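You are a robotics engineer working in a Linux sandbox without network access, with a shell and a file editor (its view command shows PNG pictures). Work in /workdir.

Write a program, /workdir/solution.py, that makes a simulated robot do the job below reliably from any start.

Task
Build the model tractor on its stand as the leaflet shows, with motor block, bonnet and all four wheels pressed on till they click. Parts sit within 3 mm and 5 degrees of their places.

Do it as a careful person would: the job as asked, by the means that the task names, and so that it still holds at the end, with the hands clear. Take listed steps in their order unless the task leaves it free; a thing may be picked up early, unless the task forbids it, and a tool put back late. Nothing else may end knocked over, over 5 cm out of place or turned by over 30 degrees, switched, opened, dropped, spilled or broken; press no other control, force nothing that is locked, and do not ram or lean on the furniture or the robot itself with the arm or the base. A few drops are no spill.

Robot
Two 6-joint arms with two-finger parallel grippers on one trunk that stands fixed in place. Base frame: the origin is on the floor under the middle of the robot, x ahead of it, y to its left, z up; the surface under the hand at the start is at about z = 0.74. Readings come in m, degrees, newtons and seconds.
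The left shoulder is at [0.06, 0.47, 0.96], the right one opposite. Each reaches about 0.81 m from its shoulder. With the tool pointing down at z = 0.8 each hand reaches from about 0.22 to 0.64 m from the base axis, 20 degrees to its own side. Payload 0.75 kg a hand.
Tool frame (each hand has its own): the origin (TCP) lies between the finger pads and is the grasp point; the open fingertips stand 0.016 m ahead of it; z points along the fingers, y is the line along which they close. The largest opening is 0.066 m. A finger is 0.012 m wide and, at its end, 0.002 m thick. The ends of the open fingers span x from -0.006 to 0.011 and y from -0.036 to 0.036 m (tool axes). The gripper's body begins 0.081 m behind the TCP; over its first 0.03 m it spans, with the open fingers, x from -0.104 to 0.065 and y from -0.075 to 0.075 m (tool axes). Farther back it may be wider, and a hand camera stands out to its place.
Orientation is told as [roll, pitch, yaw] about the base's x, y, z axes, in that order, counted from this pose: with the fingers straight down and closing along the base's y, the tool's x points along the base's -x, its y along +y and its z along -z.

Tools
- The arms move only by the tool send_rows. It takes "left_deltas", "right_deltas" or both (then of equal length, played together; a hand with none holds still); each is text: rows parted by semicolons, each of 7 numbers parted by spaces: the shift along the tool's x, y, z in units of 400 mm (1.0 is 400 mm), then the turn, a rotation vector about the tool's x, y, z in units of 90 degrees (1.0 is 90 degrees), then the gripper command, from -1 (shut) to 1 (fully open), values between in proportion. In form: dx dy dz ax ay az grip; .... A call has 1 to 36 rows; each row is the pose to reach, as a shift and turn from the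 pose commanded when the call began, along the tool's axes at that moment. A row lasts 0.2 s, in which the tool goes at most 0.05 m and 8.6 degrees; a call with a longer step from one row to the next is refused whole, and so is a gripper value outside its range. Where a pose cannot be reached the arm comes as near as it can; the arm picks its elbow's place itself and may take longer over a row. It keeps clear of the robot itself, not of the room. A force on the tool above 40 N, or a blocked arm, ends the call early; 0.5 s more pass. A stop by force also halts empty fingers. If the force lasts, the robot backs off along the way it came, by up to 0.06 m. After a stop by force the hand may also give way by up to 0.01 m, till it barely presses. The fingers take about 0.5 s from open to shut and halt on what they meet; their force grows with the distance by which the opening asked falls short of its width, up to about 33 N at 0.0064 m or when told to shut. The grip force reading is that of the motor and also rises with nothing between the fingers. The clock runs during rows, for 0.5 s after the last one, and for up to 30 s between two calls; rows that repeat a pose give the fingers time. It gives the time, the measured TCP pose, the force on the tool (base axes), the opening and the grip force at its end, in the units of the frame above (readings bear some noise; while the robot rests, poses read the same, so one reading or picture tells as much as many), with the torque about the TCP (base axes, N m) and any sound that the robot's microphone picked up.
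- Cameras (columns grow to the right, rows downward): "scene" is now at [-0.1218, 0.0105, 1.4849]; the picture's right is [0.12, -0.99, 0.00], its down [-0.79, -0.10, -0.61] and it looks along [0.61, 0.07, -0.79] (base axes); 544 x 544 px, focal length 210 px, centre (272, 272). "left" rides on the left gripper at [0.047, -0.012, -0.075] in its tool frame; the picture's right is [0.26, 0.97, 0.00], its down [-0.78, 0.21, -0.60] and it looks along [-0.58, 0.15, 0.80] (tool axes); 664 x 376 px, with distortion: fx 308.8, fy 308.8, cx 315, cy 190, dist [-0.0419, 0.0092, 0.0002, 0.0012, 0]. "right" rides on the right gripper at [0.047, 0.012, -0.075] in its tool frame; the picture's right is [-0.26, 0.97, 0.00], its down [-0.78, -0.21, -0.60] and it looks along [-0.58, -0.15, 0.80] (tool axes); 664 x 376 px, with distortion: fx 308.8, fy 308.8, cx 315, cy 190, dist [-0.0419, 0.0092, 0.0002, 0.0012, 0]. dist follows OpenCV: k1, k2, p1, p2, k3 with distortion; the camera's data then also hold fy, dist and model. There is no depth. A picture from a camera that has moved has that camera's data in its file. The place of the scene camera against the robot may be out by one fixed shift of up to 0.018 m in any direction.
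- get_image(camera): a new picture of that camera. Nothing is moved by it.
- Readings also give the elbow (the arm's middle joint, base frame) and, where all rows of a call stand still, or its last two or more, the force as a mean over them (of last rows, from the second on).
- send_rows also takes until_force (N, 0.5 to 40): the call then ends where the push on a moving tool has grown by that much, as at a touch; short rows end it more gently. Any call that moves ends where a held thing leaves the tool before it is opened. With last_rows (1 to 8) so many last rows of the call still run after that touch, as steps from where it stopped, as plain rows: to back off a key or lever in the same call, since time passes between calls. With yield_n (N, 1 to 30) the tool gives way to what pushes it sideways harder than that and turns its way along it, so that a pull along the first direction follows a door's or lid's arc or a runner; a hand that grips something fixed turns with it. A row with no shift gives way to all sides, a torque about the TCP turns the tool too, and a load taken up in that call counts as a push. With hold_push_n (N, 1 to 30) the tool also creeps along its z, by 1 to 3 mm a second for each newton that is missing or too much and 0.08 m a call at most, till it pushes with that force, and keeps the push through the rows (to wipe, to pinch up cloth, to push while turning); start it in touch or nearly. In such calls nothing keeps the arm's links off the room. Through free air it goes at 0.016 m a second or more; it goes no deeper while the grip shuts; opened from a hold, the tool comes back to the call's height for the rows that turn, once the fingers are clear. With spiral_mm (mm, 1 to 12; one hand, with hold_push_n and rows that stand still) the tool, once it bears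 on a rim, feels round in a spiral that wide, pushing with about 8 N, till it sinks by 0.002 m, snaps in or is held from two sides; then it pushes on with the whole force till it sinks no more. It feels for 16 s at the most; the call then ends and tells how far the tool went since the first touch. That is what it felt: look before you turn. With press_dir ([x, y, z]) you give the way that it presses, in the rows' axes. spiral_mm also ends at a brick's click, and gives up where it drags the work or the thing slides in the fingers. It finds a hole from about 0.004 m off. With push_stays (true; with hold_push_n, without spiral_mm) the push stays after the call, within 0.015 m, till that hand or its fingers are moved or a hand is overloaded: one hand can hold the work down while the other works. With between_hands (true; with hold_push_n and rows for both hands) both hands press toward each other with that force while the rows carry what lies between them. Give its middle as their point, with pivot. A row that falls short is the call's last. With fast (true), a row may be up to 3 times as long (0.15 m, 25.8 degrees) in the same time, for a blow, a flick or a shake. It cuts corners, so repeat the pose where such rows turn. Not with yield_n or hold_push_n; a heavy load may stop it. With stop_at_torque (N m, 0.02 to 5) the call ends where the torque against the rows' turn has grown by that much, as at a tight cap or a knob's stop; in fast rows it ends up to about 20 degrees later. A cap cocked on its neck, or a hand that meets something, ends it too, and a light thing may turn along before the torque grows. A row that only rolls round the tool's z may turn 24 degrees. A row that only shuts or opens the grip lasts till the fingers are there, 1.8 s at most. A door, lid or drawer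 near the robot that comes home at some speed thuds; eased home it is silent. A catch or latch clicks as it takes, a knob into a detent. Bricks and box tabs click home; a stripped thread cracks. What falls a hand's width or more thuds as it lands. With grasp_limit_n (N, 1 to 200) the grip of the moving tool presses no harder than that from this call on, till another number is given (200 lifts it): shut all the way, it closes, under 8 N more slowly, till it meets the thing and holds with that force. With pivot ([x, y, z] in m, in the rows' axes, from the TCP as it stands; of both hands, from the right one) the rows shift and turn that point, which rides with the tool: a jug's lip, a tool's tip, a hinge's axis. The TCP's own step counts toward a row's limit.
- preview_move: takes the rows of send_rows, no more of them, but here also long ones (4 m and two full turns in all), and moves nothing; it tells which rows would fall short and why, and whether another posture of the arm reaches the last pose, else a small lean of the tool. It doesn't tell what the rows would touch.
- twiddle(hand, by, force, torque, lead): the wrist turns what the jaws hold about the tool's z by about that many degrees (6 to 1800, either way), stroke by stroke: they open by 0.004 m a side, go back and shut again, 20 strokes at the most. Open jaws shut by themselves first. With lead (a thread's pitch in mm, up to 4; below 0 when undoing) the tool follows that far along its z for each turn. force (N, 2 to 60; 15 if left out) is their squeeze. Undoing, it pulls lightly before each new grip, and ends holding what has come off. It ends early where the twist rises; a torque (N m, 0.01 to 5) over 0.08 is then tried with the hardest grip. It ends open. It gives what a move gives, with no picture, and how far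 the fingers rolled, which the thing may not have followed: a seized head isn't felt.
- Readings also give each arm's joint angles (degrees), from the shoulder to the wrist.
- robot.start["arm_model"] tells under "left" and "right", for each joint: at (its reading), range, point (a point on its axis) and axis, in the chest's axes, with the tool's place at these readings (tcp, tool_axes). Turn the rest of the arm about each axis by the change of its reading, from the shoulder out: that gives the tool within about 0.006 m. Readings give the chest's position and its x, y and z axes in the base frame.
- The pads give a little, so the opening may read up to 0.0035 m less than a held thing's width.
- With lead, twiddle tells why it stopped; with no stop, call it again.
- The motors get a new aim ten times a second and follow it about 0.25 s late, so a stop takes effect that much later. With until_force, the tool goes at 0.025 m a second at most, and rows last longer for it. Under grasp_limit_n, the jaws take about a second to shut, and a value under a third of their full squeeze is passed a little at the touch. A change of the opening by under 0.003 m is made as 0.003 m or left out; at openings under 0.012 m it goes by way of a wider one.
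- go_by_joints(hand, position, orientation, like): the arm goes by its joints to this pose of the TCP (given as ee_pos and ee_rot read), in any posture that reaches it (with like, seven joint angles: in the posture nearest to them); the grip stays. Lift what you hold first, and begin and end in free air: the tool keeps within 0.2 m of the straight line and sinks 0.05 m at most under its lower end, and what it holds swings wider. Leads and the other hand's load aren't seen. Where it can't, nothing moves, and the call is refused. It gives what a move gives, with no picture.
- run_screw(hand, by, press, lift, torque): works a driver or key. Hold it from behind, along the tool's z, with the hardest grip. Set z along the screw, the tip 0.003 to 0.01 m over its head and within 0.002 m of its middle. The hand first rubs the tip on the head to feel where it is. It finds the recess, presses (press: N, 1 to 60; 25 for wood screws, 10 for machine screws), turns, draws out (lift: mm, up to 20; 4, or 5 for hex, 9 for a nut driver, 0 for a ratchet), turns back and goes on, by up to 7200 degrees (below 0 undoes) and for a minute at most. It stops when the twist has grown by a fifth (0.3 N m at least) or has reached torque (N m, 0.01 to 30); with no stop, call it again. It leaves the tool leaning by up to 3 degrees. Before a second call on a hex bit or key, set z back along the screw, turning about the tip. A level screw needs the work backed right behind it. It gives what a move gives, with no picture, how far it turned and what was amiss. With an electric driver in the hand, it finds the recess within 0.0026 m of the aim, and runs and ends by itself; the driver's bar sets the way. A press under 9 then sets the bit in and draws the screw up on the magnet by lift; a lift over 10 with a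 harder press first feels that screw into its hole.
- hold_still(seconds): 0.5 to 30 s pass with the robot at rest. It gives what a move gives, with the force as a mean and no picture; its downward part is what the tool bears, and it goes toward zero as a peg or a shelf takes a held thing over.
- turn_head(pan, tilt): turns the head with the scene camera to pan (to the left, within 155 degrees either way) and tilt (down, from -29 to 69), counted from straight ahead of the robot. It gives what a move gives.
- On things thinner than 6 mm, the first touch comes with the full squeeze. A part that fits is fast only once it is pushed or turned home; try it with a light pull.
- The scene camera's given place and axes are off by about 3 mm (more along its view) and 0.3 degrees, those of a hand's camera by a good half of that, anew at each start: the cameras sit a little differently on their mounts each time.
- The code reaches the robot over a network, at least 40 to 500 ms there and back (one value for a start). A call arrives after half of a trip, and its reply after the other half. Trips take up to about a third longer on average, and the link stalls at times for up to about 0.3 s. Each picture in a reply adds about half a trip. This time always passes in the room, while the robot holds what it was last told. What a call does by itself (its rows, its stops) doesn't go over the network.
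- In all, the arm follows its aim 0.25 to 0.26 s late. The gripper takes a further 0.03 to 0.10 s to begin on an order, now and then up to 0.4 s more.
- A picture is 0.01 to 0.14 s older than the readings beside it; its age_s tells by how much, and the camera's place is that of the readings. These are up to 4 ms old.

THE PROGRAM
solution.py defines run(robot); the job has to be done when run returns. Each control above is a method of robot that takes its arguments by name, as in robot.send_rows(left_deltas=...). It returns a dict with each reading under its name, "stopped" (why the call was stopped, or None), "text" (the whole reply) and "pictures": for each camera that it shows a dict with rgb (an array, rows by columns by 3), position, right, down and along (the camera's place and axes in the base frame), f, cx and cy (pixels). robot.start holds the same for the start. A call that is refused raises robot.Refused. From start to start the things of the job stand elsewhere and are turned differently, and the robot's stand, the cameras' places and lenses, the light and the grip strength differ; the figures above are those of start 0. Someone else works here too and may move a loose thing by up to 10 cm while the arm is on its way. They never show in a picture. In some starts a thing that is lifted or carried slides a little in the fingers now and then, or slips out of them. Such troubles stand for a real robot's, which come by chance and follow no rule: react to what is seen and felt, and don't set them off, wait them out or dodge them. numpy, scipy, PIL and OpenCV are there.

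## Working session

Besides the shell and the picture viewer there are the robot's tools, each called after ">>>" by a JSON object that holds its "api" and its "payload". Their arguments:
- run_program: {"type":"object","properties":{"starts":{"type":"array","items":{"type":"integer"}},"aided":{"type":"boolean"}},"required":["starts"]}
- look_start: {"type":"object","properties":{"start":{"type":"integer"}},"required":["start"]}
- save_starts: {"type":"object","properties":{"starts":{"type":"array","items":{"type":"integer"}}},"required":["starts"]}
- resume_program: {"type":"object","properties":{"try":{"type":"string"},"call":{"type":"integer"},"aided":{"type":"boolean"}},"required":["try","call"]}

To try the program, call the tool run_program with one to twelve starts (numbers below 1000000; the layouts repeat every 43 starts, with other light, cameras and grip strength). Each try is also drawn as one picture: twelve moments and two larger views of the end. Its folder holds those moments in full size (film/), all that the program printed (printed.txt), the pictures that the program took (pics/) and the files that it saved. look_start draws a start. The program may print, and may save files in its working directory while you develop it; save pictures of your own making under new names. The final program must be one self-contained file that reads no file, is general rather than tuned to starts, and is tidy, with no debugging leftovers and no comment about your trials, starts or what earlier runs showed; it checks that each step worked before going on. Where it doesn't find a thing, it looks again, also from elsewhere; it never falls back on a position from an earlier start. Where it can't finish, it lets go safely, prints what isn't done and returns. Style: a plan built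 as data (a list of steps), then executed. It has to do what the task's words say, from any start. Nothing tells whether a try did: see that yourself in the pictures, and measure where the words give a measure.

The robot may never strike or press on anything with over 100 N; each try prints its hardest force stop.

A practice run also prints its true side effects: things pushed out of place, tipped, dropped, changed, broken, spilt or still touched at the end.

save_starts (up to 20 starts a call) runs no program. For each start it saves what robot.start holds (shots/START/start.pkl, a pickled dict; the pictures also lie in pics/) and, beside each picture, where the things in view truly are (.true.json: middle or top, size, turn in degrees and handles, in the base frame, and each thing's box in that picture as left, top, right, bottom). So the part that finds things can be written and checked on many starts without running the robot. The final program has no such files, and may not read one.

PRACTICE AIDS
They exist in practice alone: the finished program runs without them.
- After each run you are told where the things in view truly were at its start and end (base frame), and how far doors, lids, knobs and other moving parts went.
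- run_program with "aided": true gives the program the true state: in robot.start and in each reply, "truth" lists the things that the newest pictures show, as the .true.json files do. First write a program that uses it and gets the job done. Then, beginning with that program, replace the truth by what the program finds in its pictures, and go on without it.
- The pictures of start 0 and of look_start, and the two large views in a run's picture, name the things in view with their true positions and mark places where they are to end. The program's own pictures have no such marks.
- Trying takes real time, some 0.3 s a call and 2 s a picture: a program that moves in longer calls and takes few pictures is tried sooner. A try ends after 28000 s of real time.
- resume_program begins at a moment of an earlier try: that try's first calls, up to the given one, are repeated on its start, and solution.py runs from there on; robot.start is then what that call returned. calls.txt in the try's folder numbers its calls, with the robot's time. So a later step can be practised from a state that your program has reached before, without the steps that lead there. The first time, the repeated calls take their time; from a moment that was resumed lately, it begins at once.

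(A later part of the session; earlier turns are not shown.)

```bash
cd /workdir && wc -l src/* && cat src/k_build*
```

```text
   112 src/a_geom.py
   169 src/b_solids.py
    26 src/c0_colours.py
   150 src/c1_models.py
   275 src/d_vision.py
   381 src/e_arms.py
   202 src/f_kit.py
    81 src/g_space.py
   221 src/h_search.py
   150 src/h_ways.py
   331 src/i_skills.py
   197 src/j_handle.py
   493 src/k_build.py
    51 src/l_plan.py
  2839 total


# ---------------------------------------------------------------- building


class Fitting:
    """A held part at its place on the tractor. Heights count from that place, out along the pegs."""

    def __init__(self, bench, part, place):
        self.bench, self.rig, self.part, self.place = bench, bench.rig, part, place
        self.arm, self.helper = part.parent, bench.rig.other(part.parent)
        self.tip, self.clicks_before, self.braced, self.part_seen = part.kind.travel, bench.rig.clicks, False, False

    @property
    def where(self):
        return self.bench.chassis.pose @ self.place

    @property
    def way(self):
        return self.where[:3, 2]

    @property
    def offset(self):
        return inverse(self.where) @ self.part.pose

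    @property
    def height(self):
        return self.offset[2, 3]

    @property
    def astray(self):
        return np.linalg.norm(self.offset[:2, 3])

    @property
    def engaged(self):
        return self.height < self.tip - 3.5

    @property
    def workable(self):
        """Whether the hand can take the part to its place as it holds it now."""
        tool = self.tool_at(0)
        return self.arm.spare(tool) > -4 and self.bench.space(self.part).room(hand_model(round(self.arm.gap)), tool) > -3

    @property
    def clicked(self):
        return self.rig.clicks > self.clicks_before

    def tool_at(self, height):
        return self.where @ shift(z=height) @ inverse(self.part.local)

    def watch(self):
        """Measures the part and the chassis from the hand that holds it. True if the chassis was seen."""
        picture = self.rig.picture(self.arm)
        self.part_seen = self.bench.watch_load(self.arm, picture)
        return self.bench.watch_chassis(self.arm, picture, self.part)

    def witness(self):
        """Measures both from the other hand; it looks at a wheel's inner face."""
        bench, point = self.bench, self.where[:3, 3] + self.way * 15
        azimuth = wrap(heading(swing(X, self.way)) - bearing(self.helper, point)) if self.part.kind in WHEELS else 0.0
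        seen = False
        with suppress(Trouble):
            picture = bench.look(self.helper, point, 190, azimuth=azimuth, lean=27)
            self.part.loosen(spread(0.7, 0.7), self.part.level)
            depths = [self.part.pose @ shift(z=mm) for mm in (-6, 6)]
            seen = (bench.watch_chassis(self.helper, picture, self.part)
                    and bench.measure(self.helper, picture, self.part, depths, others=[bench.chassis]))
            self.part_seen |= seen
        bench.park(self.helper)
        return seen

    def push(self, newtons, radius=0.0):
        """Pushes along the pegs, circling meanwhile round the present spot."""
        steps = circle(radius * np.linspace(0.3, 1.7, 17).clip(0, 1), 17, 2) @ self.where[:3, :3].T if radius else []
        self.bench.lean_on(self.arm, -self.way * newtons, self.part.local[:3, 3], steps)

    def land(self):
        """Lowers the part from just over the pegs, again if it comes down beside them. False if something is in its way."""
        for clearances in (np.arange(self.part.kind.hover - 7, 3, -7), (9, 4), (9, 4)):
            for clearance in clearances:
                self.bench.creep(self.arm, self.tool_at(self.tip + clearance))
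                if self.height > self.tip + clearance + 7:
                    return False
            if self.astray > 7:
                return False
            self.bench.move(self.arm, [self.tool_at(self.tip - 0.5)], 3.0)
            self.push(5)
            if self.engaged or self.astray < 2.2:
                break
        return True

    def engage(self):
        """Lands the part and, if it sits on top of the pegs, feels round. True if it has gone on.
        The steering wheel gets only the gentle search, for the dash under it could tip."""
        if not self.land():
            return False
        if not self.engaged:
            self.push(5, 2.0)
        if not self.engaged and self.astray < 3 and self.part.kind is not STEERING_WHEEL:
            self.bench.feel_round(self.arm, -self.way, self.part.local[:3, 3])
            if self.braced:
                self.bear_down()
        self.bench.chassis.loosen(spread((1, 1, 0), (0, 0, 0.5)), self.bench.chassis.pose)
        return -7 < self.height <= self.tip - 3 and self.astray < 6

    def slide_on(self):
        """True if the part has gone all the way down, or as far as its catch."""
        for newtons, radius in ((4, 0.0), (6, 1.5), (8, 2.5)):
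            if not self.clicked and (newtons < 5 or self.height > 2.5):
                self.push(newtons, radius)
        self.relax()
        self.watch()
        return self.clicked or (self.height < (5.5 if self.part.kind.clicks else 4) and self.astray < 5)

    def relax(self):
        self.bench.move(self.arm, [self.arm.pose], 4.0)

    def brace_poses(self):
        """Where the other hand's shut fingertips can hold the stand's plate down, across from a wheel; the best first."""
        chassis, (x, y) = self.bench.chassis, self.place[:2, 3]
        tools, costs = [], []
        for along in (0, 25, -25, 50, -50, 75, -75):
            spot = apply(chassis.pose, (np.clip(x + along, -92, 92), -np.sign(y) * 52, 8))
            for turned in itertools.product(range(0, 360, 30), (0, 15, 30, 45), range(0, 360, 45)):
                tools.append(shift(*spot) @ pointing(*turned) @ shift(*-FINGERTIP))
                costs.append(0.3 * abs(along) + max(0, self.bench.ground.front + 10 - spot[0]))
        costs, space = costs + strain(self.helper, np.array(tools), 0.01), self.bench.space(None, self.arm)
        for index in np.argsort(costs)[:np.isfinite(costs).sum()]:
            lifted = moved(tools[index], Z * 10)
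            if all(space.room(hand_model(0), lifted @ shift(z=-back)) > 7 for back in (0, 30, 70)):
                yield tools[index]

    def bear_down(self):
        helper = self.helper
        self.rig.resync(helper)
        self.bench.drive(helper, [helper.orders_for([helper.joints])[-1] + helper.sag(self.way * 4 - Z * 18, FINGERTIP)], 6.0)

    @contextmanager
    def stand_held(self):
        """A wheel is pressed on from the side, so meanwhile the other hand keeps the stand from sliding."""
        bench, helper = self.bench, self.helper
        self.rig.grip(helper, 0)
        for tool in itertools.islice(self.brace_poses(), 0, 40, 5):
            near = moved(tool, Z * 12) @ shift(z=-16)
            if bench.route(helper, near)[1] < 5:
                break
        else:
            yield
            return
        bench.travel(helper, near)
        bench.creep(helper, moved(tool, Z * 10))
        bench.move(helper, [moved(tool, -Z * 2)], 4.0)
        self.bear_down()
        self.braced = True
        try:
            bench.chassis.loosen(spread((1, 1, 0), (0, 0, 0.5)), bench.chassis.pose)
            self.watch()
            yield
        finally:
            self.braced = False
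            bench.move(helper, [helper.pose, moved(tool, Z * 10), near], 8.0)

    def press_home(self):
        """Pushes harder and harder till the part clicks."""
        start = self.height
        for newtons in (9, 12, 15, 18, 21, 24, 27):
            if not self.clicked and self.height > start - 6:
                self.push(newtons)
        self.relax()
        return self.clicked

    def draw_back(self):
        """Takes the part straight off the pegs."""
        self.bench.move(self.arm, [moved(self.arm.pose, self.way * max(0, self.tip + self.part.kind.hover - 5 - self.height))], 5.0)
        self.rig.resync(self.arm)
        self.arm.anchor()

    def attempt(self):
        """True if the part has been put on; otherwise it is over the pegs again. Wheels are pressed home later."""
        with self.stand_held() if self.part.kind in WHEELS else nullcontext():
            done = self.engage() and self.slide_on() and (self.part.kind not in PRESSED_AT_ONCE or self.press_home())
            if not done and not self.clicked:
                self.draw_back()
        return done or self.clicked

    def carry_out(self):
        self.bench.park(self.helper)
        self.bench.travel(self.arm, self.tool_at(self.tip + self.part.kind.hover))
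        for attempt in range(4):
            seen = self.watch()
            if attempt or not (seen and self.part_seen) or self.part.kind is REAR_WHEEL:
                seen = self.witness() or seen
            if not seen:
                self.bench.refind_chassis([self.helper], park=False)
                self.bench.park(self.helper)
                self.watch()
            if not self.workable or (not self.part_seen and self.part.failures < 3):
                raise Trouble(f'the {self.part.kind.name} has slid in the fingers')
            if self.attempt():
                return
        self.part.doubts.append(np.eye(4))
        raise Trouble(f'the {self.part.kind.name} does not go on')


@dataclass
class Bearing:
    """How a hand bears on a wheel's hub: its pose on the chassis, its opening and the point of the touch in the tool."""
    arm: Arm
    wheel: Thing
    cost: float = 1000.0
    tool: np.ndarray = None
    opening: float = 0.0
    point: np.ndarray = None


class Squeeze:
    """Both hands press a pair of wheels home with their fingertips; the pushes cancel, so that the stand stays.
    Where there is room, a fingertip bears on either side of the hub, which keeps the wheel from cocking."""

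    def __init__(self, bench, wheels):
        self.bench, self.rig, self.wheels = bench, bench.rig, wheels

    def out(self, wheel):
        return (self.bench.chassis.pose @ wheel.place)[:3, 2]

    def hub(self, wheel):
        """Where a fingertip meets the middle of a wheel that stands at its catch."""
        return apply(self.bench.chassis.pose @ wheel.place, Z * (2 * wheel.model.middle[2] + 3.5))

    def bearing_on(self, arm, wheel):
        """The best way for an arm to bear on a wheel's hub."""
        hub, out, space = self.hub(wheel), self.out(wheel), self.bench.space(None)
        bearings = []
        for aside, lean, roll in itertools.product(range(-60, 61, 15), (30, 40, 50, 60), range(0, 360, 45)):
            along = pointing(heading(swing(X, -out)) + aside, lean)[:3, 2]
            turned = closing_along(unit(np.cross(out, along)), along) @ turn(Z, roll)
            point = FINGERTIP + X * np.clip(-15 * out @ turned[:3, 0], -5, 5)
            tool, square = shift(*hub) @ turned @ shift(*-point), roll % 180 == 0
            cost = float(strain(arm, tool, 0)) + 0.4 * abs(aside) + abs(lean - 48) + 30 * (not square)
            bearings.append(Bearing(arm, wheel, cost, tool, 16 * square, point))
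        for bearing in sorted(bearings, key=lambda bearing: bearing.cost):
            if np.isfinite(bearing.cost) and all(
                    space.room(hand_model(bearing.opening), moved(bearing.tool, out * mm) @ shift(z=-back)) > least
                    for mm, back, least in ((3, 0, 3), (12, 0, 8), (20, 20, 8))):
                return replace(bearing, tool=inverse(self.bench.chassis.pose) @ bearing.tool)
        return Bearing(arm, wheel)

    def best_bearings(self):
        return min(([self.bearing_on(arm, wheel) for arm, wheel in zip(self.bench.arms, wheels)]
                    for wheels in itertools.permutations(self.wheels)), key=lambda pair: pair[0].cost + pair[1].cost)

    def touch(self, bearing):
        """Brings the fingertips onto the hub."""
        def tool_at(mm):
            return self.bench.chassis.pose @ moved(bearing.tool, bearing.wheel.place[:3, 2] * mm)

        arm = bearing.arm
        self.rig.grip(arm, bearing.opening)
        self.bench.travel(arm, tool_at(20) @ shift(z=-12))
        self.bench.watch_chassis(arm, self.rig.picture(arm))
        for mm in (14, 9, 4):
            self.bench.creep(arm, tool_at(mm))
        self.bench.move(arm, [tool_at(-1.5)], 4.0)

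    def press(self, bearings):
        """Pushes harder and harder till both wheels have clicked."""
        rests = {bearing.arm: bearing.arm.orders_for([bearing.arm.joints])[-1] for bearing in bearings}
        sags = {bearing.arm: bearing.arm.sag(-self.out(bearing.wheel), bearing.point) for bearing in bearings}
        for newtons in range(6, 31, 3):
            before = self.rig.clicks
            stopped = self.rig.command_together({arm: rests[arm] + newtons * sags[arm] for arm in rests})
            for wheel in [wheel for wheel in self.wheels if not wheel.caught][:self.rig.clicks - before]:
                wheel.caught = True
            if stopped or all(wheel.caught for wheel in self.wheels):
                break
        if not stopped:
            self.rig.command_together({arm: rests[arm] - 4 * sags[arm] for arm in rests})

    def carry_out(self):
        for bearing in self.best_bearings():
            if bearing.tool is None:
                self.bench.make_room(self.hub(bearing.wheel) + self.out(bearing.wheel) * 60, list(map(self.hub, self.wheels)))
        bearings = self.best_bearings()
        if any(bearing.tool is None for bearing in bearings):
            raise Trouble('the hands cannot reach both hubs')
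        for bearing in bearings:
            self.touch(bearing)
        self.press(bearings)
        for bearing in bearings:
            self.bench.move(bearing.arm, [moved(bearing.arm.pose, self.out(bearing.wheel) * 20) @ shift(z=-12)], 8.0)


class Builder(Handler):
    """The steps of the job. built: the place of each part that has been put on, as the part is turned."""

    def __init__(self, robot, kinds):
        super().__init__(robot, kinds)
        self.built = {}

    def take_stock(self):
        for arm in self.arms:
            self.calibrate(arm)
        pictures = self.overview()
        self.map_ground(pictures)
        self.survey(pictures)
        self.map_ground(pictures)

    @staticmethod
    def beyond_plate(where, points):
        """How far points of the table lie outside the plate of a stand at this pose."""
        return (abs((points - where[:2, 3]) @ where[:2, :2]) - (105, 62)).max(-1)

    def stand_goal(self):
        """Where the stand should be: clear of the boards and the table's edge, with the awkward places in a hand's reach
        and the middle of the tractor in that of both."""
        stand, nearest = self.chassis, max(342.0, self.ground.front + 72)
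        obstacles = np.vstack([CELLS[self.ground.boards], self.space(stand).points[:, :2]])
        awkward = [[shift(90, 0, 80) @ pointing(0, 8, roll) for roll in (0, 180)],
                   *([shift(-61, 27 * side, 90) @ pointing(90 * side, 15) @ shift(*-FINGERTIP)] for side in SIDES)]
        middle = np.array([shift(25, 0, 130) @ pointing(0, lean, roll) for lean in (-15, 0, 15) for roll in (0, 180)])

        def clearance(where):
            return self.beyond_plate(where, obstacles).min(initial=20)

        def cost(step):
            where = moved(stand.pose, step)
            spares = [max(arm.spare(where @ np.array(tools)).max() for arm in self.arms) for tools in awkward]
            room = min(clearance(moved(stand.pose, step * share)) for share in (0.25, 0.5, 0.75, 1))
            return (sum(1.5 * max(0, 17 - spare) for spare in spares) + 0.3 * max(0, self.ground.front + 85 - where[0, 3])
                    + sum(np.clip(12 - arm.spare(where @ middle).max(), 0, 25) for arm in self.arms)
                    + 0.2 * abs(where[0, 3] - 352) + 0.15 * abs(where[1, 3]) + 0.05 * abs(step[1])
                    + 3 * max(0, min(6, clearance(stand.pose)) - room) + 10 * step.any())

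        steps = itertools.product(np.minimum(0, nearest + np.arange(0, 25, 6) - stand.pose[0, 3]), range(-80, 81, 10), [0])
        return moved(stand.pose, min(np.array([(0, 0, 0), *steps]), key=cost))

    def draw_stand(self):
        """Slides the stand over the table to where the hands can work on all of the tractor."""
        stand, goal = self.chassis, self.stand_goal()
        step = (goal - stand.pose)[:3, 3]
        if not step.any():
            return
        planner = self.planner(stand, goal)
        hold = planner.first_pick(stand.pose)
        if hold.arm is None:
            raise Trouble('there is no way to take hold of the stand')
        arm, newtons = hold.arm, 6.0
        self.ground.clear(self.beyond_plate(stand.pose, CELLS) < 8)
        self.pick(stand, hold)
        for _ in range(30):
            left = (goal - stand.pose)[:3, 3] @ unit(step)
            if left < 10:
                break
            aim = moved(goal @ inverse(stand.local), -unit(step) * max(0.4 * left, left - 22))
            self.drive(arm, [arm.orders_for([arm.angles(aim)])[-1] + arm.sag(unit(step) * newtons + Z * 4, FINGERTIP)], 8.0)
            newtons = np.clip(newtons + 0.25 * (aim - arm.pose)[:3, 3] @ unit(step), 0, 18)
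        self.move(arm, [arm.pose], 14.0)
        self.let_go(arm, stand)
        self.refind_chassis(self.arms)
        if apart(stand.pose, goal)[0] > 30:
            raise Trouble('the stand did not follow the hand')

    def watch_chassis(self, arm, picture, *in_front):
        self.chassis.loosen(spread((0.2, 0.2, 0), (0, 0, 0.1)), self.chassis.pose)
        return self.measure(arm, picture.without(in_front), self.chassis, spans=(10, 6, 4, 3, 2, 2), least=0.2)

    def mount(self, part, place):
        """Notes that a part is on its place, or with None that it is not."""
        part.place = place
        fitted = [solid.at(part.place) for part in self.parts if part.place is not None for solid in part.model.solids]
        self.chassis.model = Model(CHASSIS.model.solids + fitted)

    def pictures_of(self, point, arm):
        """Pictures of a point on the tractor, one after the other, at first from where this hand is."""
        if arm:
            yield arm, self.rig.picture(arm)
        nearer = self.nearer_arm(point)
        for arm, roll in ((nearer, 0), (self.rig.other(nearer), 0), (nearer, 90 * nearer.side)):
            self.park(self.rig.other(arm))
            yield arm, self.look(arm, point, 165, lean=12, roll=roll)

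    def sits(self, part, place, arm=None):
        """Whether pictures show a part on its place. If not, the part is left with the pose that they show."""
        def on_place(offset):
            slack = 6.0 if part.kind in WHEELS else 2.5
            return (np.linalg.norm(offset[:3, 3]) < slack and angle(offset[:3, 2], Z) < 2 * slack
                    and part.kind.alike(offset, np.eye(4), 30))

        askew = [shift(z=4), shift(z=8)] + [turn(Z, 180)] * (part.kind.turns == 1)
        askew += [shift(z=4) @ turn(axis, 20) for axis in (X, -X, Y, -Y) if not part.kind.clicks]
        beside = [shift(*step) for step in (*circle(6, 6), *circle(12, 12))]
        astray = 0
        for arm, picture in self.pictures_of(apply(self.chassis.pose @ place, part.model.middle), arm):
            part.restart(self.chassis, place, spread((0.5, 0.5, 1.5), 1.5), self.chassis.pose @ place)
            if not self.watch_chassis(arm, picture, part):
                continue
            seen = False
            for steps, least in ((askew, 0.2), (beside, 0.3)):
                seen |= self.measure(arm, picture, part, self.chassis.pose @ place @ steps, least=least, others=[self.chassis])
                if seen and on_place(inverse(place) @ part.local):
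                    return True
            astray += seen
            if astray == 2:
                return False
        part.hand_to(None)
        return False

    def put_on(self, part, place):
        """Puts a loose part on its place, and gives that place as the part has been turned."""
        hold = self.fetch(part, place)
        place = inverse(self.chassis.pose) @ hold.where
        fitting = Fitting(self, part, place)
        try:
            fitting.carry_out()
        except Trouble:
            if part.parent is hold.arm:
                part.shunned.append(hold.grasp)
            if part.parent is hold.arm or np.linalg.norm((part.pose - hold.where)[:2, 3]) > 15:
                raise
        part.caught = fitting.clicked
        self.let_go(hold.arm, part)
        if not part.caught and (not self.sits(part, place, hold.arm) or part.kind in PRESSED_AT_ONCE):
            raise Trouble(f'the {part.kind.name} does not sit on its place')
        return place

    def install(self, part, place):
        """Puts a part on its place. If that fails, the part is set down to be taken afresh."""
        try:
            self.built[part] = self.put_on(part, place)
        except Trouble:
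            part.failures += 1
            with suppress(Trouble):
                if part.parent in self.arms:
                    self.set_aside(part, self.planner(part, self.chassis.pose @ place))
            raise
        self.mount(part, self.built[part])

    def fit(self, kind, place):
        """Takes the nearest loose part of this kind and puts it on its place.
        If it has been tried there in vain, the parts next to that place are checked first."""
        part = min((part for part in self.parts if part.kind is kind and part not in self.built),
                   key=lambda part: np.linalg.norm(part.middle - apply(self.chassis.pose, place[:3, 3])))
        if part.shunned:
            self.check_built(lambda other: apart(other, place)[0] < 45)
        self.install(part, place)

    def press_wheels(self, kind):
        """Presses the pair of wheels of this kind home."""
        wheels = [part for part in self.parts if part.kind is kind]
        if not all(wheel.caught for wheel in wheels):
            Squeeze(self, wheels).carry_out()
            self.refind_chassis(self.arms[:1])
        if not all(wheel.caught for wheel in wheels):
            raise Trouble('not both wheels have clicked')

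    def check_built(self, concerns=lambda place: True):
        """Looks once more at the parts that are not held by a catch, and puts back any that has come off its place."""
        for part, place in list(self.built.items()):
            if not part.kind.clicks and concerns(place):
                self.mount(part, None)
                if part.parent is self.chassis and self.sits(part, place):
                    self.mount(part, place)
                else:
                    self.install(part, place)

    def recover(self):
        """Frees the hands after trouble, and makes sure of the chassis."""
        for arm in self.arms:
            part = self.load(arm)
            if part is self.chassis:
                self.let_go(arm, part)
            elif part:
                self.put(part, part.source)
            self.back_off(arm)
        if self.chassis.found:
            self.refind_chassis([self.nearer_arm(self.chassis.middle)])

    def carry_out(self, step):
        """True if the step was done, in however many attempts."""
        for _ in range(ATTEMPTS):
            try:
                step.action(self, *step.details)
                return True
            except Trouble as trouble:
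                print(f'{step.name}: {trouble}')
                with suppress(Trouble):
                    self.recover()
        return False

    def withdraw(self):
        for arm in self.arms:
            with suppress(Trouble):
                self.park(arm)
```

```bash
cd /workdir && cat src/e_arms*
```

```text
# ---------------------------------------------------------------- the arms


def about(axis, radians):
    c, s = np.cos(radians), np.sin(radians)
    return np.array([[[1, 0, 0], [0, c, -s], [0, s, c]], [[c, 0, s], [0, 1, 0], [-s, 0, c]],
                     [[c, -s, 0], [s, c, 0], [0, 0, 1]]][axis])


class Linkage:
    """An arm's geometry: waist, shoulder, elbow and a wrist of three joints. Angles are in radians."""
    JOINTS = ((2, -1), (1, 1), (1, 1), (0, -1), (1, 1), (0, -1))
    DRIVEN = [0, 1, 3, 4, 5, 6]
    MARGINS = np.radians([3, 2.5, 4, 8, 8, 8])
    FLANGE = np.array([-Z, Y, X]).T
    BULK = Model(hand(40)[-4:]).corners

    def __init__(self, model, chest):
        points = apply(chest, np.array(model['point']) * 1000)
        tool = chest @ squared_up(model['tool_axes'], np.array(model['tcp']) * 1000)
        self.base = shift(*points[1])
        self.upper, self.fore, self.hand = np.linalg.norm(np.diff([*points[[1, 3, 5]], tool[:3, 3]], axis=0), axis=1)
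        room = np.radians(np.array(model['range']) - np.array(model['at'])[:, None])[self.DRIVEN]
        axes = np.array(model['axis'])[self.DRIVEN] @ chest[:3, :3].T
        room *= np.sign((self.motion(self.angles(tool))[1][3:].T * axes).sum(1))[:, None]
        self.lowest, self.highest = np.sort(self.angles(tool)[:, None] + room).T

    @property
    def shoulder(self):
        return self.base[:3, 3]

    def tool(self, angles):
        return self.motion(angles)[0]

    def motion(self, angles):
        """The tool's pose, and how it shifts and turns in the base frame with each joint."""
        rotation, place, axes, pivots = self.base[:3, :3], self.shoulder, [], []
        for (axis, sign), value, length in zip(self.JOINTS, angles, (0, self.upper, self.fore, 0, 0, self.hand)):
            axes.append(rotation[:, axis] * sign)
            pivots.append(place)
            rotation = rotation @ about(axis, sign * value)
            place = place + rotation[:, 0] * length
        return pose(rotation @ self.FLANGE, place), np.c_[np.cross(axes, place - pivots), axes].T

    def wrist(self, tool):
        return (tool[..., :3, 3] - self.hand * tool[..., :3, 2] - self.shoulder) @ self.base[:3, :3]

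    def angles(self, tool):
        """The joint angles for one pose or for an array of poses."""
        x, y, z = np.moveaxis(self.wrist(tool), -1, 0)
        a, b = self.upper, self.fore
        bend = np.arccos(np.clip((x * x + y * y + z * z - a * a - b * b) / (2 * a * b), -1, 1))
        waist = np.arctan2(y, x)
        pitch = bend - np.arctan2(z, np.hypot(x, y)) - np.arctan2(b * np.sin(bend), a + b * np.cos(bend))
        cw, sw, cp, sp = np.cos(waist), np.sin(waist), np.cos(pitch), np.sin(pitch)
        forearm = np.stack([cw * cp, sw * cp, -sp, -sw, cw, 0 * cw, cw * sp, sw * sp, cp], -1).reshape(*x.shape, 3, 3)
        n = forearm @ self.base[:3, :3].T @ tool[..., :3, :3] @ self.FLANGE.T
        return np.stack([-waist, pitch - bend, bend, -np.arctan2(n[..., 1, 0], -n[..., 2, 0]),
                         np.arccos(np.clip(n[..., 0, 0], -1, 1)), -np.arctan2(n[..., 0, 1], n[..., 0, 2])], -1)

    def spare(self, tool):
        """How far poses lie inside the arm's reach: in mm of stretch or from its platform, or in half degrees of a joint."""
        angles, stretch = self.angles(tool), np.linalg.norm(self.wrist(tool), axis=-1)
        joints = (np.minimum(angles - self.lowest, self.highest - angles) - self.MARGINS).min(-1)
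        joints = np.minimum(joints, angles[..., 4] - 0.2)
        x, z = (tool[..., row, :3] @ self.BULK.T + tool[..., row, 3:] for row in (0, 2))
        platform = np.maximum(x - 190, z - 900).min(-1)
        return np.min([stretch - 200, self.upper + self.fore - 9 - stretch, np.degrees(joints) * 2, platform], axis=0)

    def reaches(self, tool):
        return self.spare(tool) > 0


# ---------------------------------------------------------------- what the robot believes


class Belief:
    """A Kalman filter over the arms' errors, the cameras' mounts and the poses of the things."""
    SIZE = 180

    def __init__(self):
        self.members = []
        self.covariance = np.zeros((self.SIZE, self.SIZE))

    def enrol(self, member, covariance):
        first = self.members[-1].slot.stop if self.members else 0
        member.belief, member.slot = self, slice(first, first + len(covariance))
        self.members.append(member)
        self.covariance[member.slot, member.slot] = covariance

    def rewrite(self, slot, rows, noise):
        """Makes one member's error a linear function of all errors, plus fresh noise."""
        change = np.eye(self.SIZE)
        change[slot] = rows
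        self.covariance = change @ self.covariance @ change.T
        self.covariance[slot, slot] += noise

    def relation(self, viewer, frame):
        """The pose of frame in viewer, its covariance and how it depends on all errors."""
        viewer_pose, viewer_rows = viewer.linearised() if viewer else (np.eye(4), np.zeros((6, self.SIZE)))
        frame_pose, frame_rows = frame.linearised()
        relative = inverse(viewer_pose) @ frame_pose
        rows = frame_rows - adjoint(inverse(relative)) @ viewer_rows
        return relative, rows @ self.covariance @ rows.T + spread(0.05, 0.03), rows

    def absorb(self, viewer, frame, fit):
        """Takes in a fit that was made against the relation of these two."""
        expected, prior, rows = self.relation(viewer, frame)
        gain = self.covariance @ rows.T @ np.linalg.inv(prior)
        posterior = np.linalg.inv(np.linalg.inv(prior) + fit.information)
        self.covariance = self.covariance - gain @ (prior - posterior) @ gain.T
        self.covariance = (self.covariance + self.covariance.T) / 2
        corrections = gain @ untwist(inverse(expected) @ fit.in_camera)
        for member in self.members:
            member.correct(corrections[member.slot])

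    def constrain(self, viewer, frame, jacobian, misses, spreads):
        """Takes in that some measures of the frame's pose in viewer should grow by misses."""
        expected, prior, _ = self.relation(viewer, frame)
        weighted = np.transpose(jacobian) / np.square(spreads)
        step = np.linalg.solve(np.linalg.inv(prior) + weighted @ jacobian, weighted @ misses)
        self.absorb(viewer, frame, Fit(expected @ twist(step), weighted @ jacobian, 1.0, 0))


class Frame:
    """An estimated pose that rides on a parent (an arm or another frame) or stands on the table."""

    def __init__(self, belief, parent, local, covariance):
        self.parent, self.local = parent, local
        belief.enrol(self, covariance)

    @property
    def pose(self):
        return self.parent.pose @ self.local if self.parent else self.local

    def linearised(self):
        rows = np.zeros((6, Belief.SIZE))
        if self.parent:
            rows = adjoint(inverse(self.local)) @ self.parent.linearised()[1]
        rows[:, self.slot] += np.eye(6)
        return self.pose, rows

    def correct(self, step):
        self.local = self.local @ twist(step)

    def own(self, covariance, axes):
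        """A covariance that is given in other axes, in the frame's own."""
        carry = adjoint(inverse(self.pose) @ axes)
        return carry @ covariance @ carry.T

    def loosen(self, covariance, axes):
        self.belief.covariance[self.slot, self.slot] += self.own(covariance, axes)

    def restart(self, parent, local, covariance, axes):
        self.parent, self.local = parent, local
        self.belief.rewrite(self.slot, 0, self.own(covariance, axes))

    def hand_to(self, parent):
        """The frame stays where it is and rides on another parent from now on."""
        where, rows = self.linearised()
        self.parent, self.local = parent, inverse(parent.pose) @ where if parent else where
        if parent:
            rows = rows - adjoint(inverse(self.local)) @ parent.linearised()[1]
        self.belief.rewrite(self.slot, rows, 0)


# ---------------------------------------------------------------- the robot

WIDEST = 66.0


def read_tool(readings, name):
    rotation = Rotation.from_euler('xyz', readings[name + '_ee_rot'], degrees=True).as_matrix()
    return pose(rotation @ np.diag([-1.0, 1, -1]), np.array(readings[name + '_ee_pos']) * 1000)


@lru_cache(maxsize=None)
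def finger_model(gap):
    return Model(fingers(gap))


@lru_cache(maxsize=None)
def hand_model(gap):
    return Model(hand(gap))


@lru_cache(maxsize=None)
def hand_cloud(gap):
    """Points round a hand, with a margin."""
    return np.vstack([hand_model(gap).shell[first::8] + 7 * way for first, way in enumerate((X, -X, Y, -Y, Z, -Z))])


class Arm(Linkage):
    """One arm as it truly stands: its base is a little off, and its joint angles are the read ones plus a fixed
    offset and a wobble that changes with posture. Readings and commands count in the nominal linkage."""
    OFFSET = np.radians([1.0, 1.0, 1.0, 3.5, 3.5, 3.5])
    WOBBLE = np.radians([0.04, 0.08, 0.1, 0.18, 0.18, 0.18])
    BASE = np.r_[4.0, 2.5, 1.5, np.radians([0.3, 0.5, 0.1])]
    STIFFNESS = np.array([70.0, 260, 240, 50, 70, 9.5]) * 1000
    # By how much each joint trails its command: alone, and for each mm of the lever by which the hand weighs on it.
    DROOP = np.radians([[0, 0.23, -0.07, 0, 0, 0], [0, 0.0028, 0.00135, 0.007, 0.002, 0]])
    FRICTION = np.radians([[0.07, 0.09, 0.22, 0.13, 0.18, 0.16], [0, 0.0015, 0.0007, 0, 0, 0]])

    def __init__(self, name, start, belief):
        geometry = start['arm_model'][name], squared_up(start['chest axes'], np.array(start['chest position']) * 1000)
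        super().__init__(*geometry)
        self.nominal, self.name, self.side = Linkage(*geometry), name, np.sign(self.shoulder[1])
        self.aim, self.aim_exact = read_tool(start, name), False
        self.read, self.gap = self.nominal.angles(self.aim), start[name + '_finger_gap'] * 1000
        self.errors, self.sense, self.trim = np.zeros((2, 6)), np.zeros(6), np.zeros(6)
        picture = Picture(start['pictures'][name])
        self.opening, self.cast = WIDEST, picture.colour_cast()
        belief.enrol(self, np.diag(np.r_[self.OFFSET, self.WOBBLE, self.BASE] ** 2))
        self.mount = inverse(self.aim) @ picture.read_pose
        self.camera = Frame(belief, self, self.mount, spread(1.7, 0.18))

    @property
    def joints(self):
        return self.read + self.errors.sum(0)

    @property
    def pose(self):
        return self.tool(self.joints)

    def linearised(self):
        tool, jacobian = self.motion(self.joints)
        rows = np.zeros((6, Belief.SIZE))
        rows[:, self.slot] = np.c_[np.tile(np.kron(np.eye(2), tool[:3, :3].T) @ jacobian, 2), adjoint(inverse(tool) @ self.base)]
        return tool, rows

    def correct(self, step):
        self.errors += step[:12].reshape(2, 6)
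        self.base = self.base @ twist(step[12:])

    def update(self, tool):
        """Takes in a new reading of the tool's pose."""
        read = self.nominal.angles(tool)
        kept = np.exp(-abs(read - self.read).sum())
        wobble = slice(self.slot.start + 6, self.slot.start + 12)
        self.belief.rewrite(wobble, np.eye(Belief.SIZE)[wobble] * kept, np.diag(self.WOBBLE ** 2) * (1 - kept ** 2))
        self.errors[1] *= kept
        self.read = read

    def lag(self, joints):
        """How far the joints trail their commands in this posture, given the sense in which each last turned."""
        tool, jacobian = self.motion(joints)
        lever = jacobian[2] + np.cross(jacobian[3:].T, -120 * tool[:3, 2])[:, 2]
        return self.DROOP[0] + self.DROOP[1] * lever + self.sense * (self.FRICTION[0] + self.FRICTION[1] * abs(lever))

    def orders_for(self, path):
        """The joint angles to command for a path. A first order takes up the slack of joints that turn round."""
        orders = []
        for before, joints in zip([self.joints] + path, path):
            turning, lag = np.clip((joints - before) / 0.008, -1, 1), self.lag(before)
            self.sense = self.sense + abs(turning) * (np.sign(turning) - self.sense)
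            slack = self.lag(before) - lag
            if not orders and abs(slack).max() > 0.005:
                orders.append(self.read + lag + self.trim + 0.8 * slack)
            orders.append(joints - self.errors.sum(0) + self.lag(joints) + self.trim)
        return orders

    def anchor(self):
        """Takes the present command as the one that holds the arm, free of contact, where it is."""
        self.trim = self.nominal.angles(self.aim) - self.read - self.lag(self.joints)

    def point_motion(self, point):
        """How a point in the tool shifts, and how the tool turns, with each joint."""
        tool, jacobian = self.motion(self.joints)
        return jacobian[:3] + np.cross(jacobian[3:].T, tool[:3, :3] @ point).T, jacobian[3:]

    def sag(self, force, point):
        """How far the soft joints must be commanded beyond their place to push with this force at a point in the tool."""
        return self.point_motion(point)[0].T @ force / self.STIFFNESS

    def sway(self, step, point, way):
        """Steps of waist and wrist, which stick least, that shift a point in the tool across the way."""
        shifts, turns = self.point_motion(point)
        across = np.eye(3) - np.outer(way, way)
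        system = np.vstack([across @ shifts, 0.3 * way @ shifts, 25 * turns, np.diag([10.0, 500, 500, 4, 4, 4])])
        return np.linalg.lstsq(system, np.r_[across @ step, np.zeros(10)], rcond=None)[0]

    def lose_aim(self, trailing=True):
        self.aim, self.aim_exact = self.nominal.tool(self.read + trailing * self.lag(self.joints)), False

    def rows(self, aims):
        steps = [untwist(inverse(self.aim) @ aim) / ([400] * 3 + [np.pi / 2] * 3) for aim in aims]
        return '; '.join(' '.join(f'{value:.6f}' for value in (*step, self.opening / WIDEST * 2 - 1)) for step in steps)

    def aims_through(self, orders, pace):
        """Commanded poses, one a row, along a path in joint space; pace is the longest step in mm.
        A quick motion waits a row at each corner, so as not to cut it."""
        aims, before = [], self.nominal.angles(self.aim)
        for order in orders:
            samples = [self.nominal.tool(joints) for joints in np.linspace(before, order, 5)]
            mm, degrees = 4 * np.max([apart(a, b) for a, b in zip(samples, samples[1:])], axis=0)
            count = max(1, int(np.ceil(max(mm / pace, degrees / 7.5, abs(order - before).max() / 0.2))))
            aims += [self.nominal.tool(joints) for joints in np.linspace(before, order, count + 1)[1:]]
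            aims += aims[-1:] * int(mm / count > 14)
            before = order
        return aims


class Rig:
    """The robot's controls, with the book-keeping that they need."""

    def __init__(self, robot):
        self.robot, self.belief, self.clicks = robot, Belief(), 0
        self.arms = self.left, self.right = [Arm(name, robot.start, self.belief) for name in ('left', 'right')]

    def other(self, arm):
        return self.right if arm is self.left else self.left

    def note(self, reply):
        """Takes in a reply. True if the motion fell short. A stop of either arm changes what both are commanded."""
        for arm in self.arms:
            arm.update(read_tool(reply, arm.name))
            arm.gap = reply[arm.name + '_finger_gap'] * 1000
            if 'now the measured one' in reply['text']:
                arm.lose_aim(trailing=False)
            elif f'{arm.name} hand out of reach' in reply['text']:
                arm.lose_aim()
        self.clicks += reply['text'].count('snap') + reply['text'].count('click')
        return bool(reply['stopped']) or 'out of reach' in reply['text']

    def play(self, plan, **manner):
        """Sends one arm or both through commanded poses, one a row. True if the motion fell short."""
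        for first in range(0, max(map(len, plan.values())), 36):
            pieces = {arm: aims[first:first + 36] for arm, aims in plan.items()}
            reply = self.robot.send_rows(**{arm.name + '_deltas': arm.rows(piece) for arm, piece in pieces.items()}, **manner)
            for arm, piece in pieces.items():
                arm.aim = piece[-1]
            if self.note(reply):
                return True
        return False

    def command(self, arm, orders, pace):
        aims = arm.aims_through(orders, pace)
        return self.play({arm: aims + aims[-1:]})

    def command_together(self, orders, rows=5):
        """Takes both arms, in step with each other, a short way to their joint angles."""
        ways = {arm: np.linspace(arm.nominal.angles(arm.aim), order, rows + 1)[1:] for arm, order in orders.items()}
        return self.play({arm: [arm.nominal.tool(joints) for joints in (*way, way[-1])] for arm, way in ways.items()})

    def grip(self, arm, opening):
        arm.opening = min(opening, WIDEST)
        self.play({arm: [arm.aim]})

    def resync(self, arm):
        """At first and after a stop the commanded pose is known only roughly; an absolute move in free air makes it exact."""
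        if not arm.aim_exact:
            angles = Rotation.from_matrix(arm.aim[:3, :3] @ np.diag([-1.0, 1, -1])).as_euler('xyz', degrees=True)
            with suppress(self.robot.Refused):
                reply = self.robot.go_by_joints(hand=arm.name, position=list(arm.aim[:3, 3] / 1000), orientation=list(angles))
                arm.aim_exact = not self.note(reply)

    def picture(self, arm):
        picture = Picture(self.robot.get_image(camera=arm.name)['pictures'][arm.name])
        arm.update(picture.read_pose @ inverse(arm.mount))
        return self.develop(arm, picture)

    def develop(self, arm, picture):
        """Gives a picture its pose, the fingers' place in it and the table's white."""
        picture.pose = arm.camera.pose
        picture.block(finger_model(round(arm.gap, 1)), arm.pose)
        picture.block(hand_model(round(self.other(arm).gap)), self.other(arm).pose)
        grid = picture.grid(6).reshape(-1, 2)
        x, y, _ = picture.ground(grid).T
        column, row = grid[picture.shows(grid) & (x > 260) & (x < 660) & (abs(y) < 480)].T
        if len(row) > 50:
            rgb = cv2.blur(picture.rgb, (3, 3))[row, column]
            red = rgb[:, 0] / arm.cast[0]
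            picture.white = (arm.cast * np.percentile(red[red > 0.5 * np.percentile(red, 93)], 60)).astype(np.float32)
            bright, red_over_green, green_over_blue = picture.tones(rgb).T
            table = rgb[(bright > -0.25) & (abs(red_over_green) < 0.08) & (abs(green_over_blue) < 0.1) & (rgb.max(1) < 250)]
            if len(table) > 100:
                arm.cast += (np.median(table / table[:, 1:2], axis=0) - arm.cast) * len(table) / (len(table) + 1000)
        picture.restore_clipped()
        return picture
```

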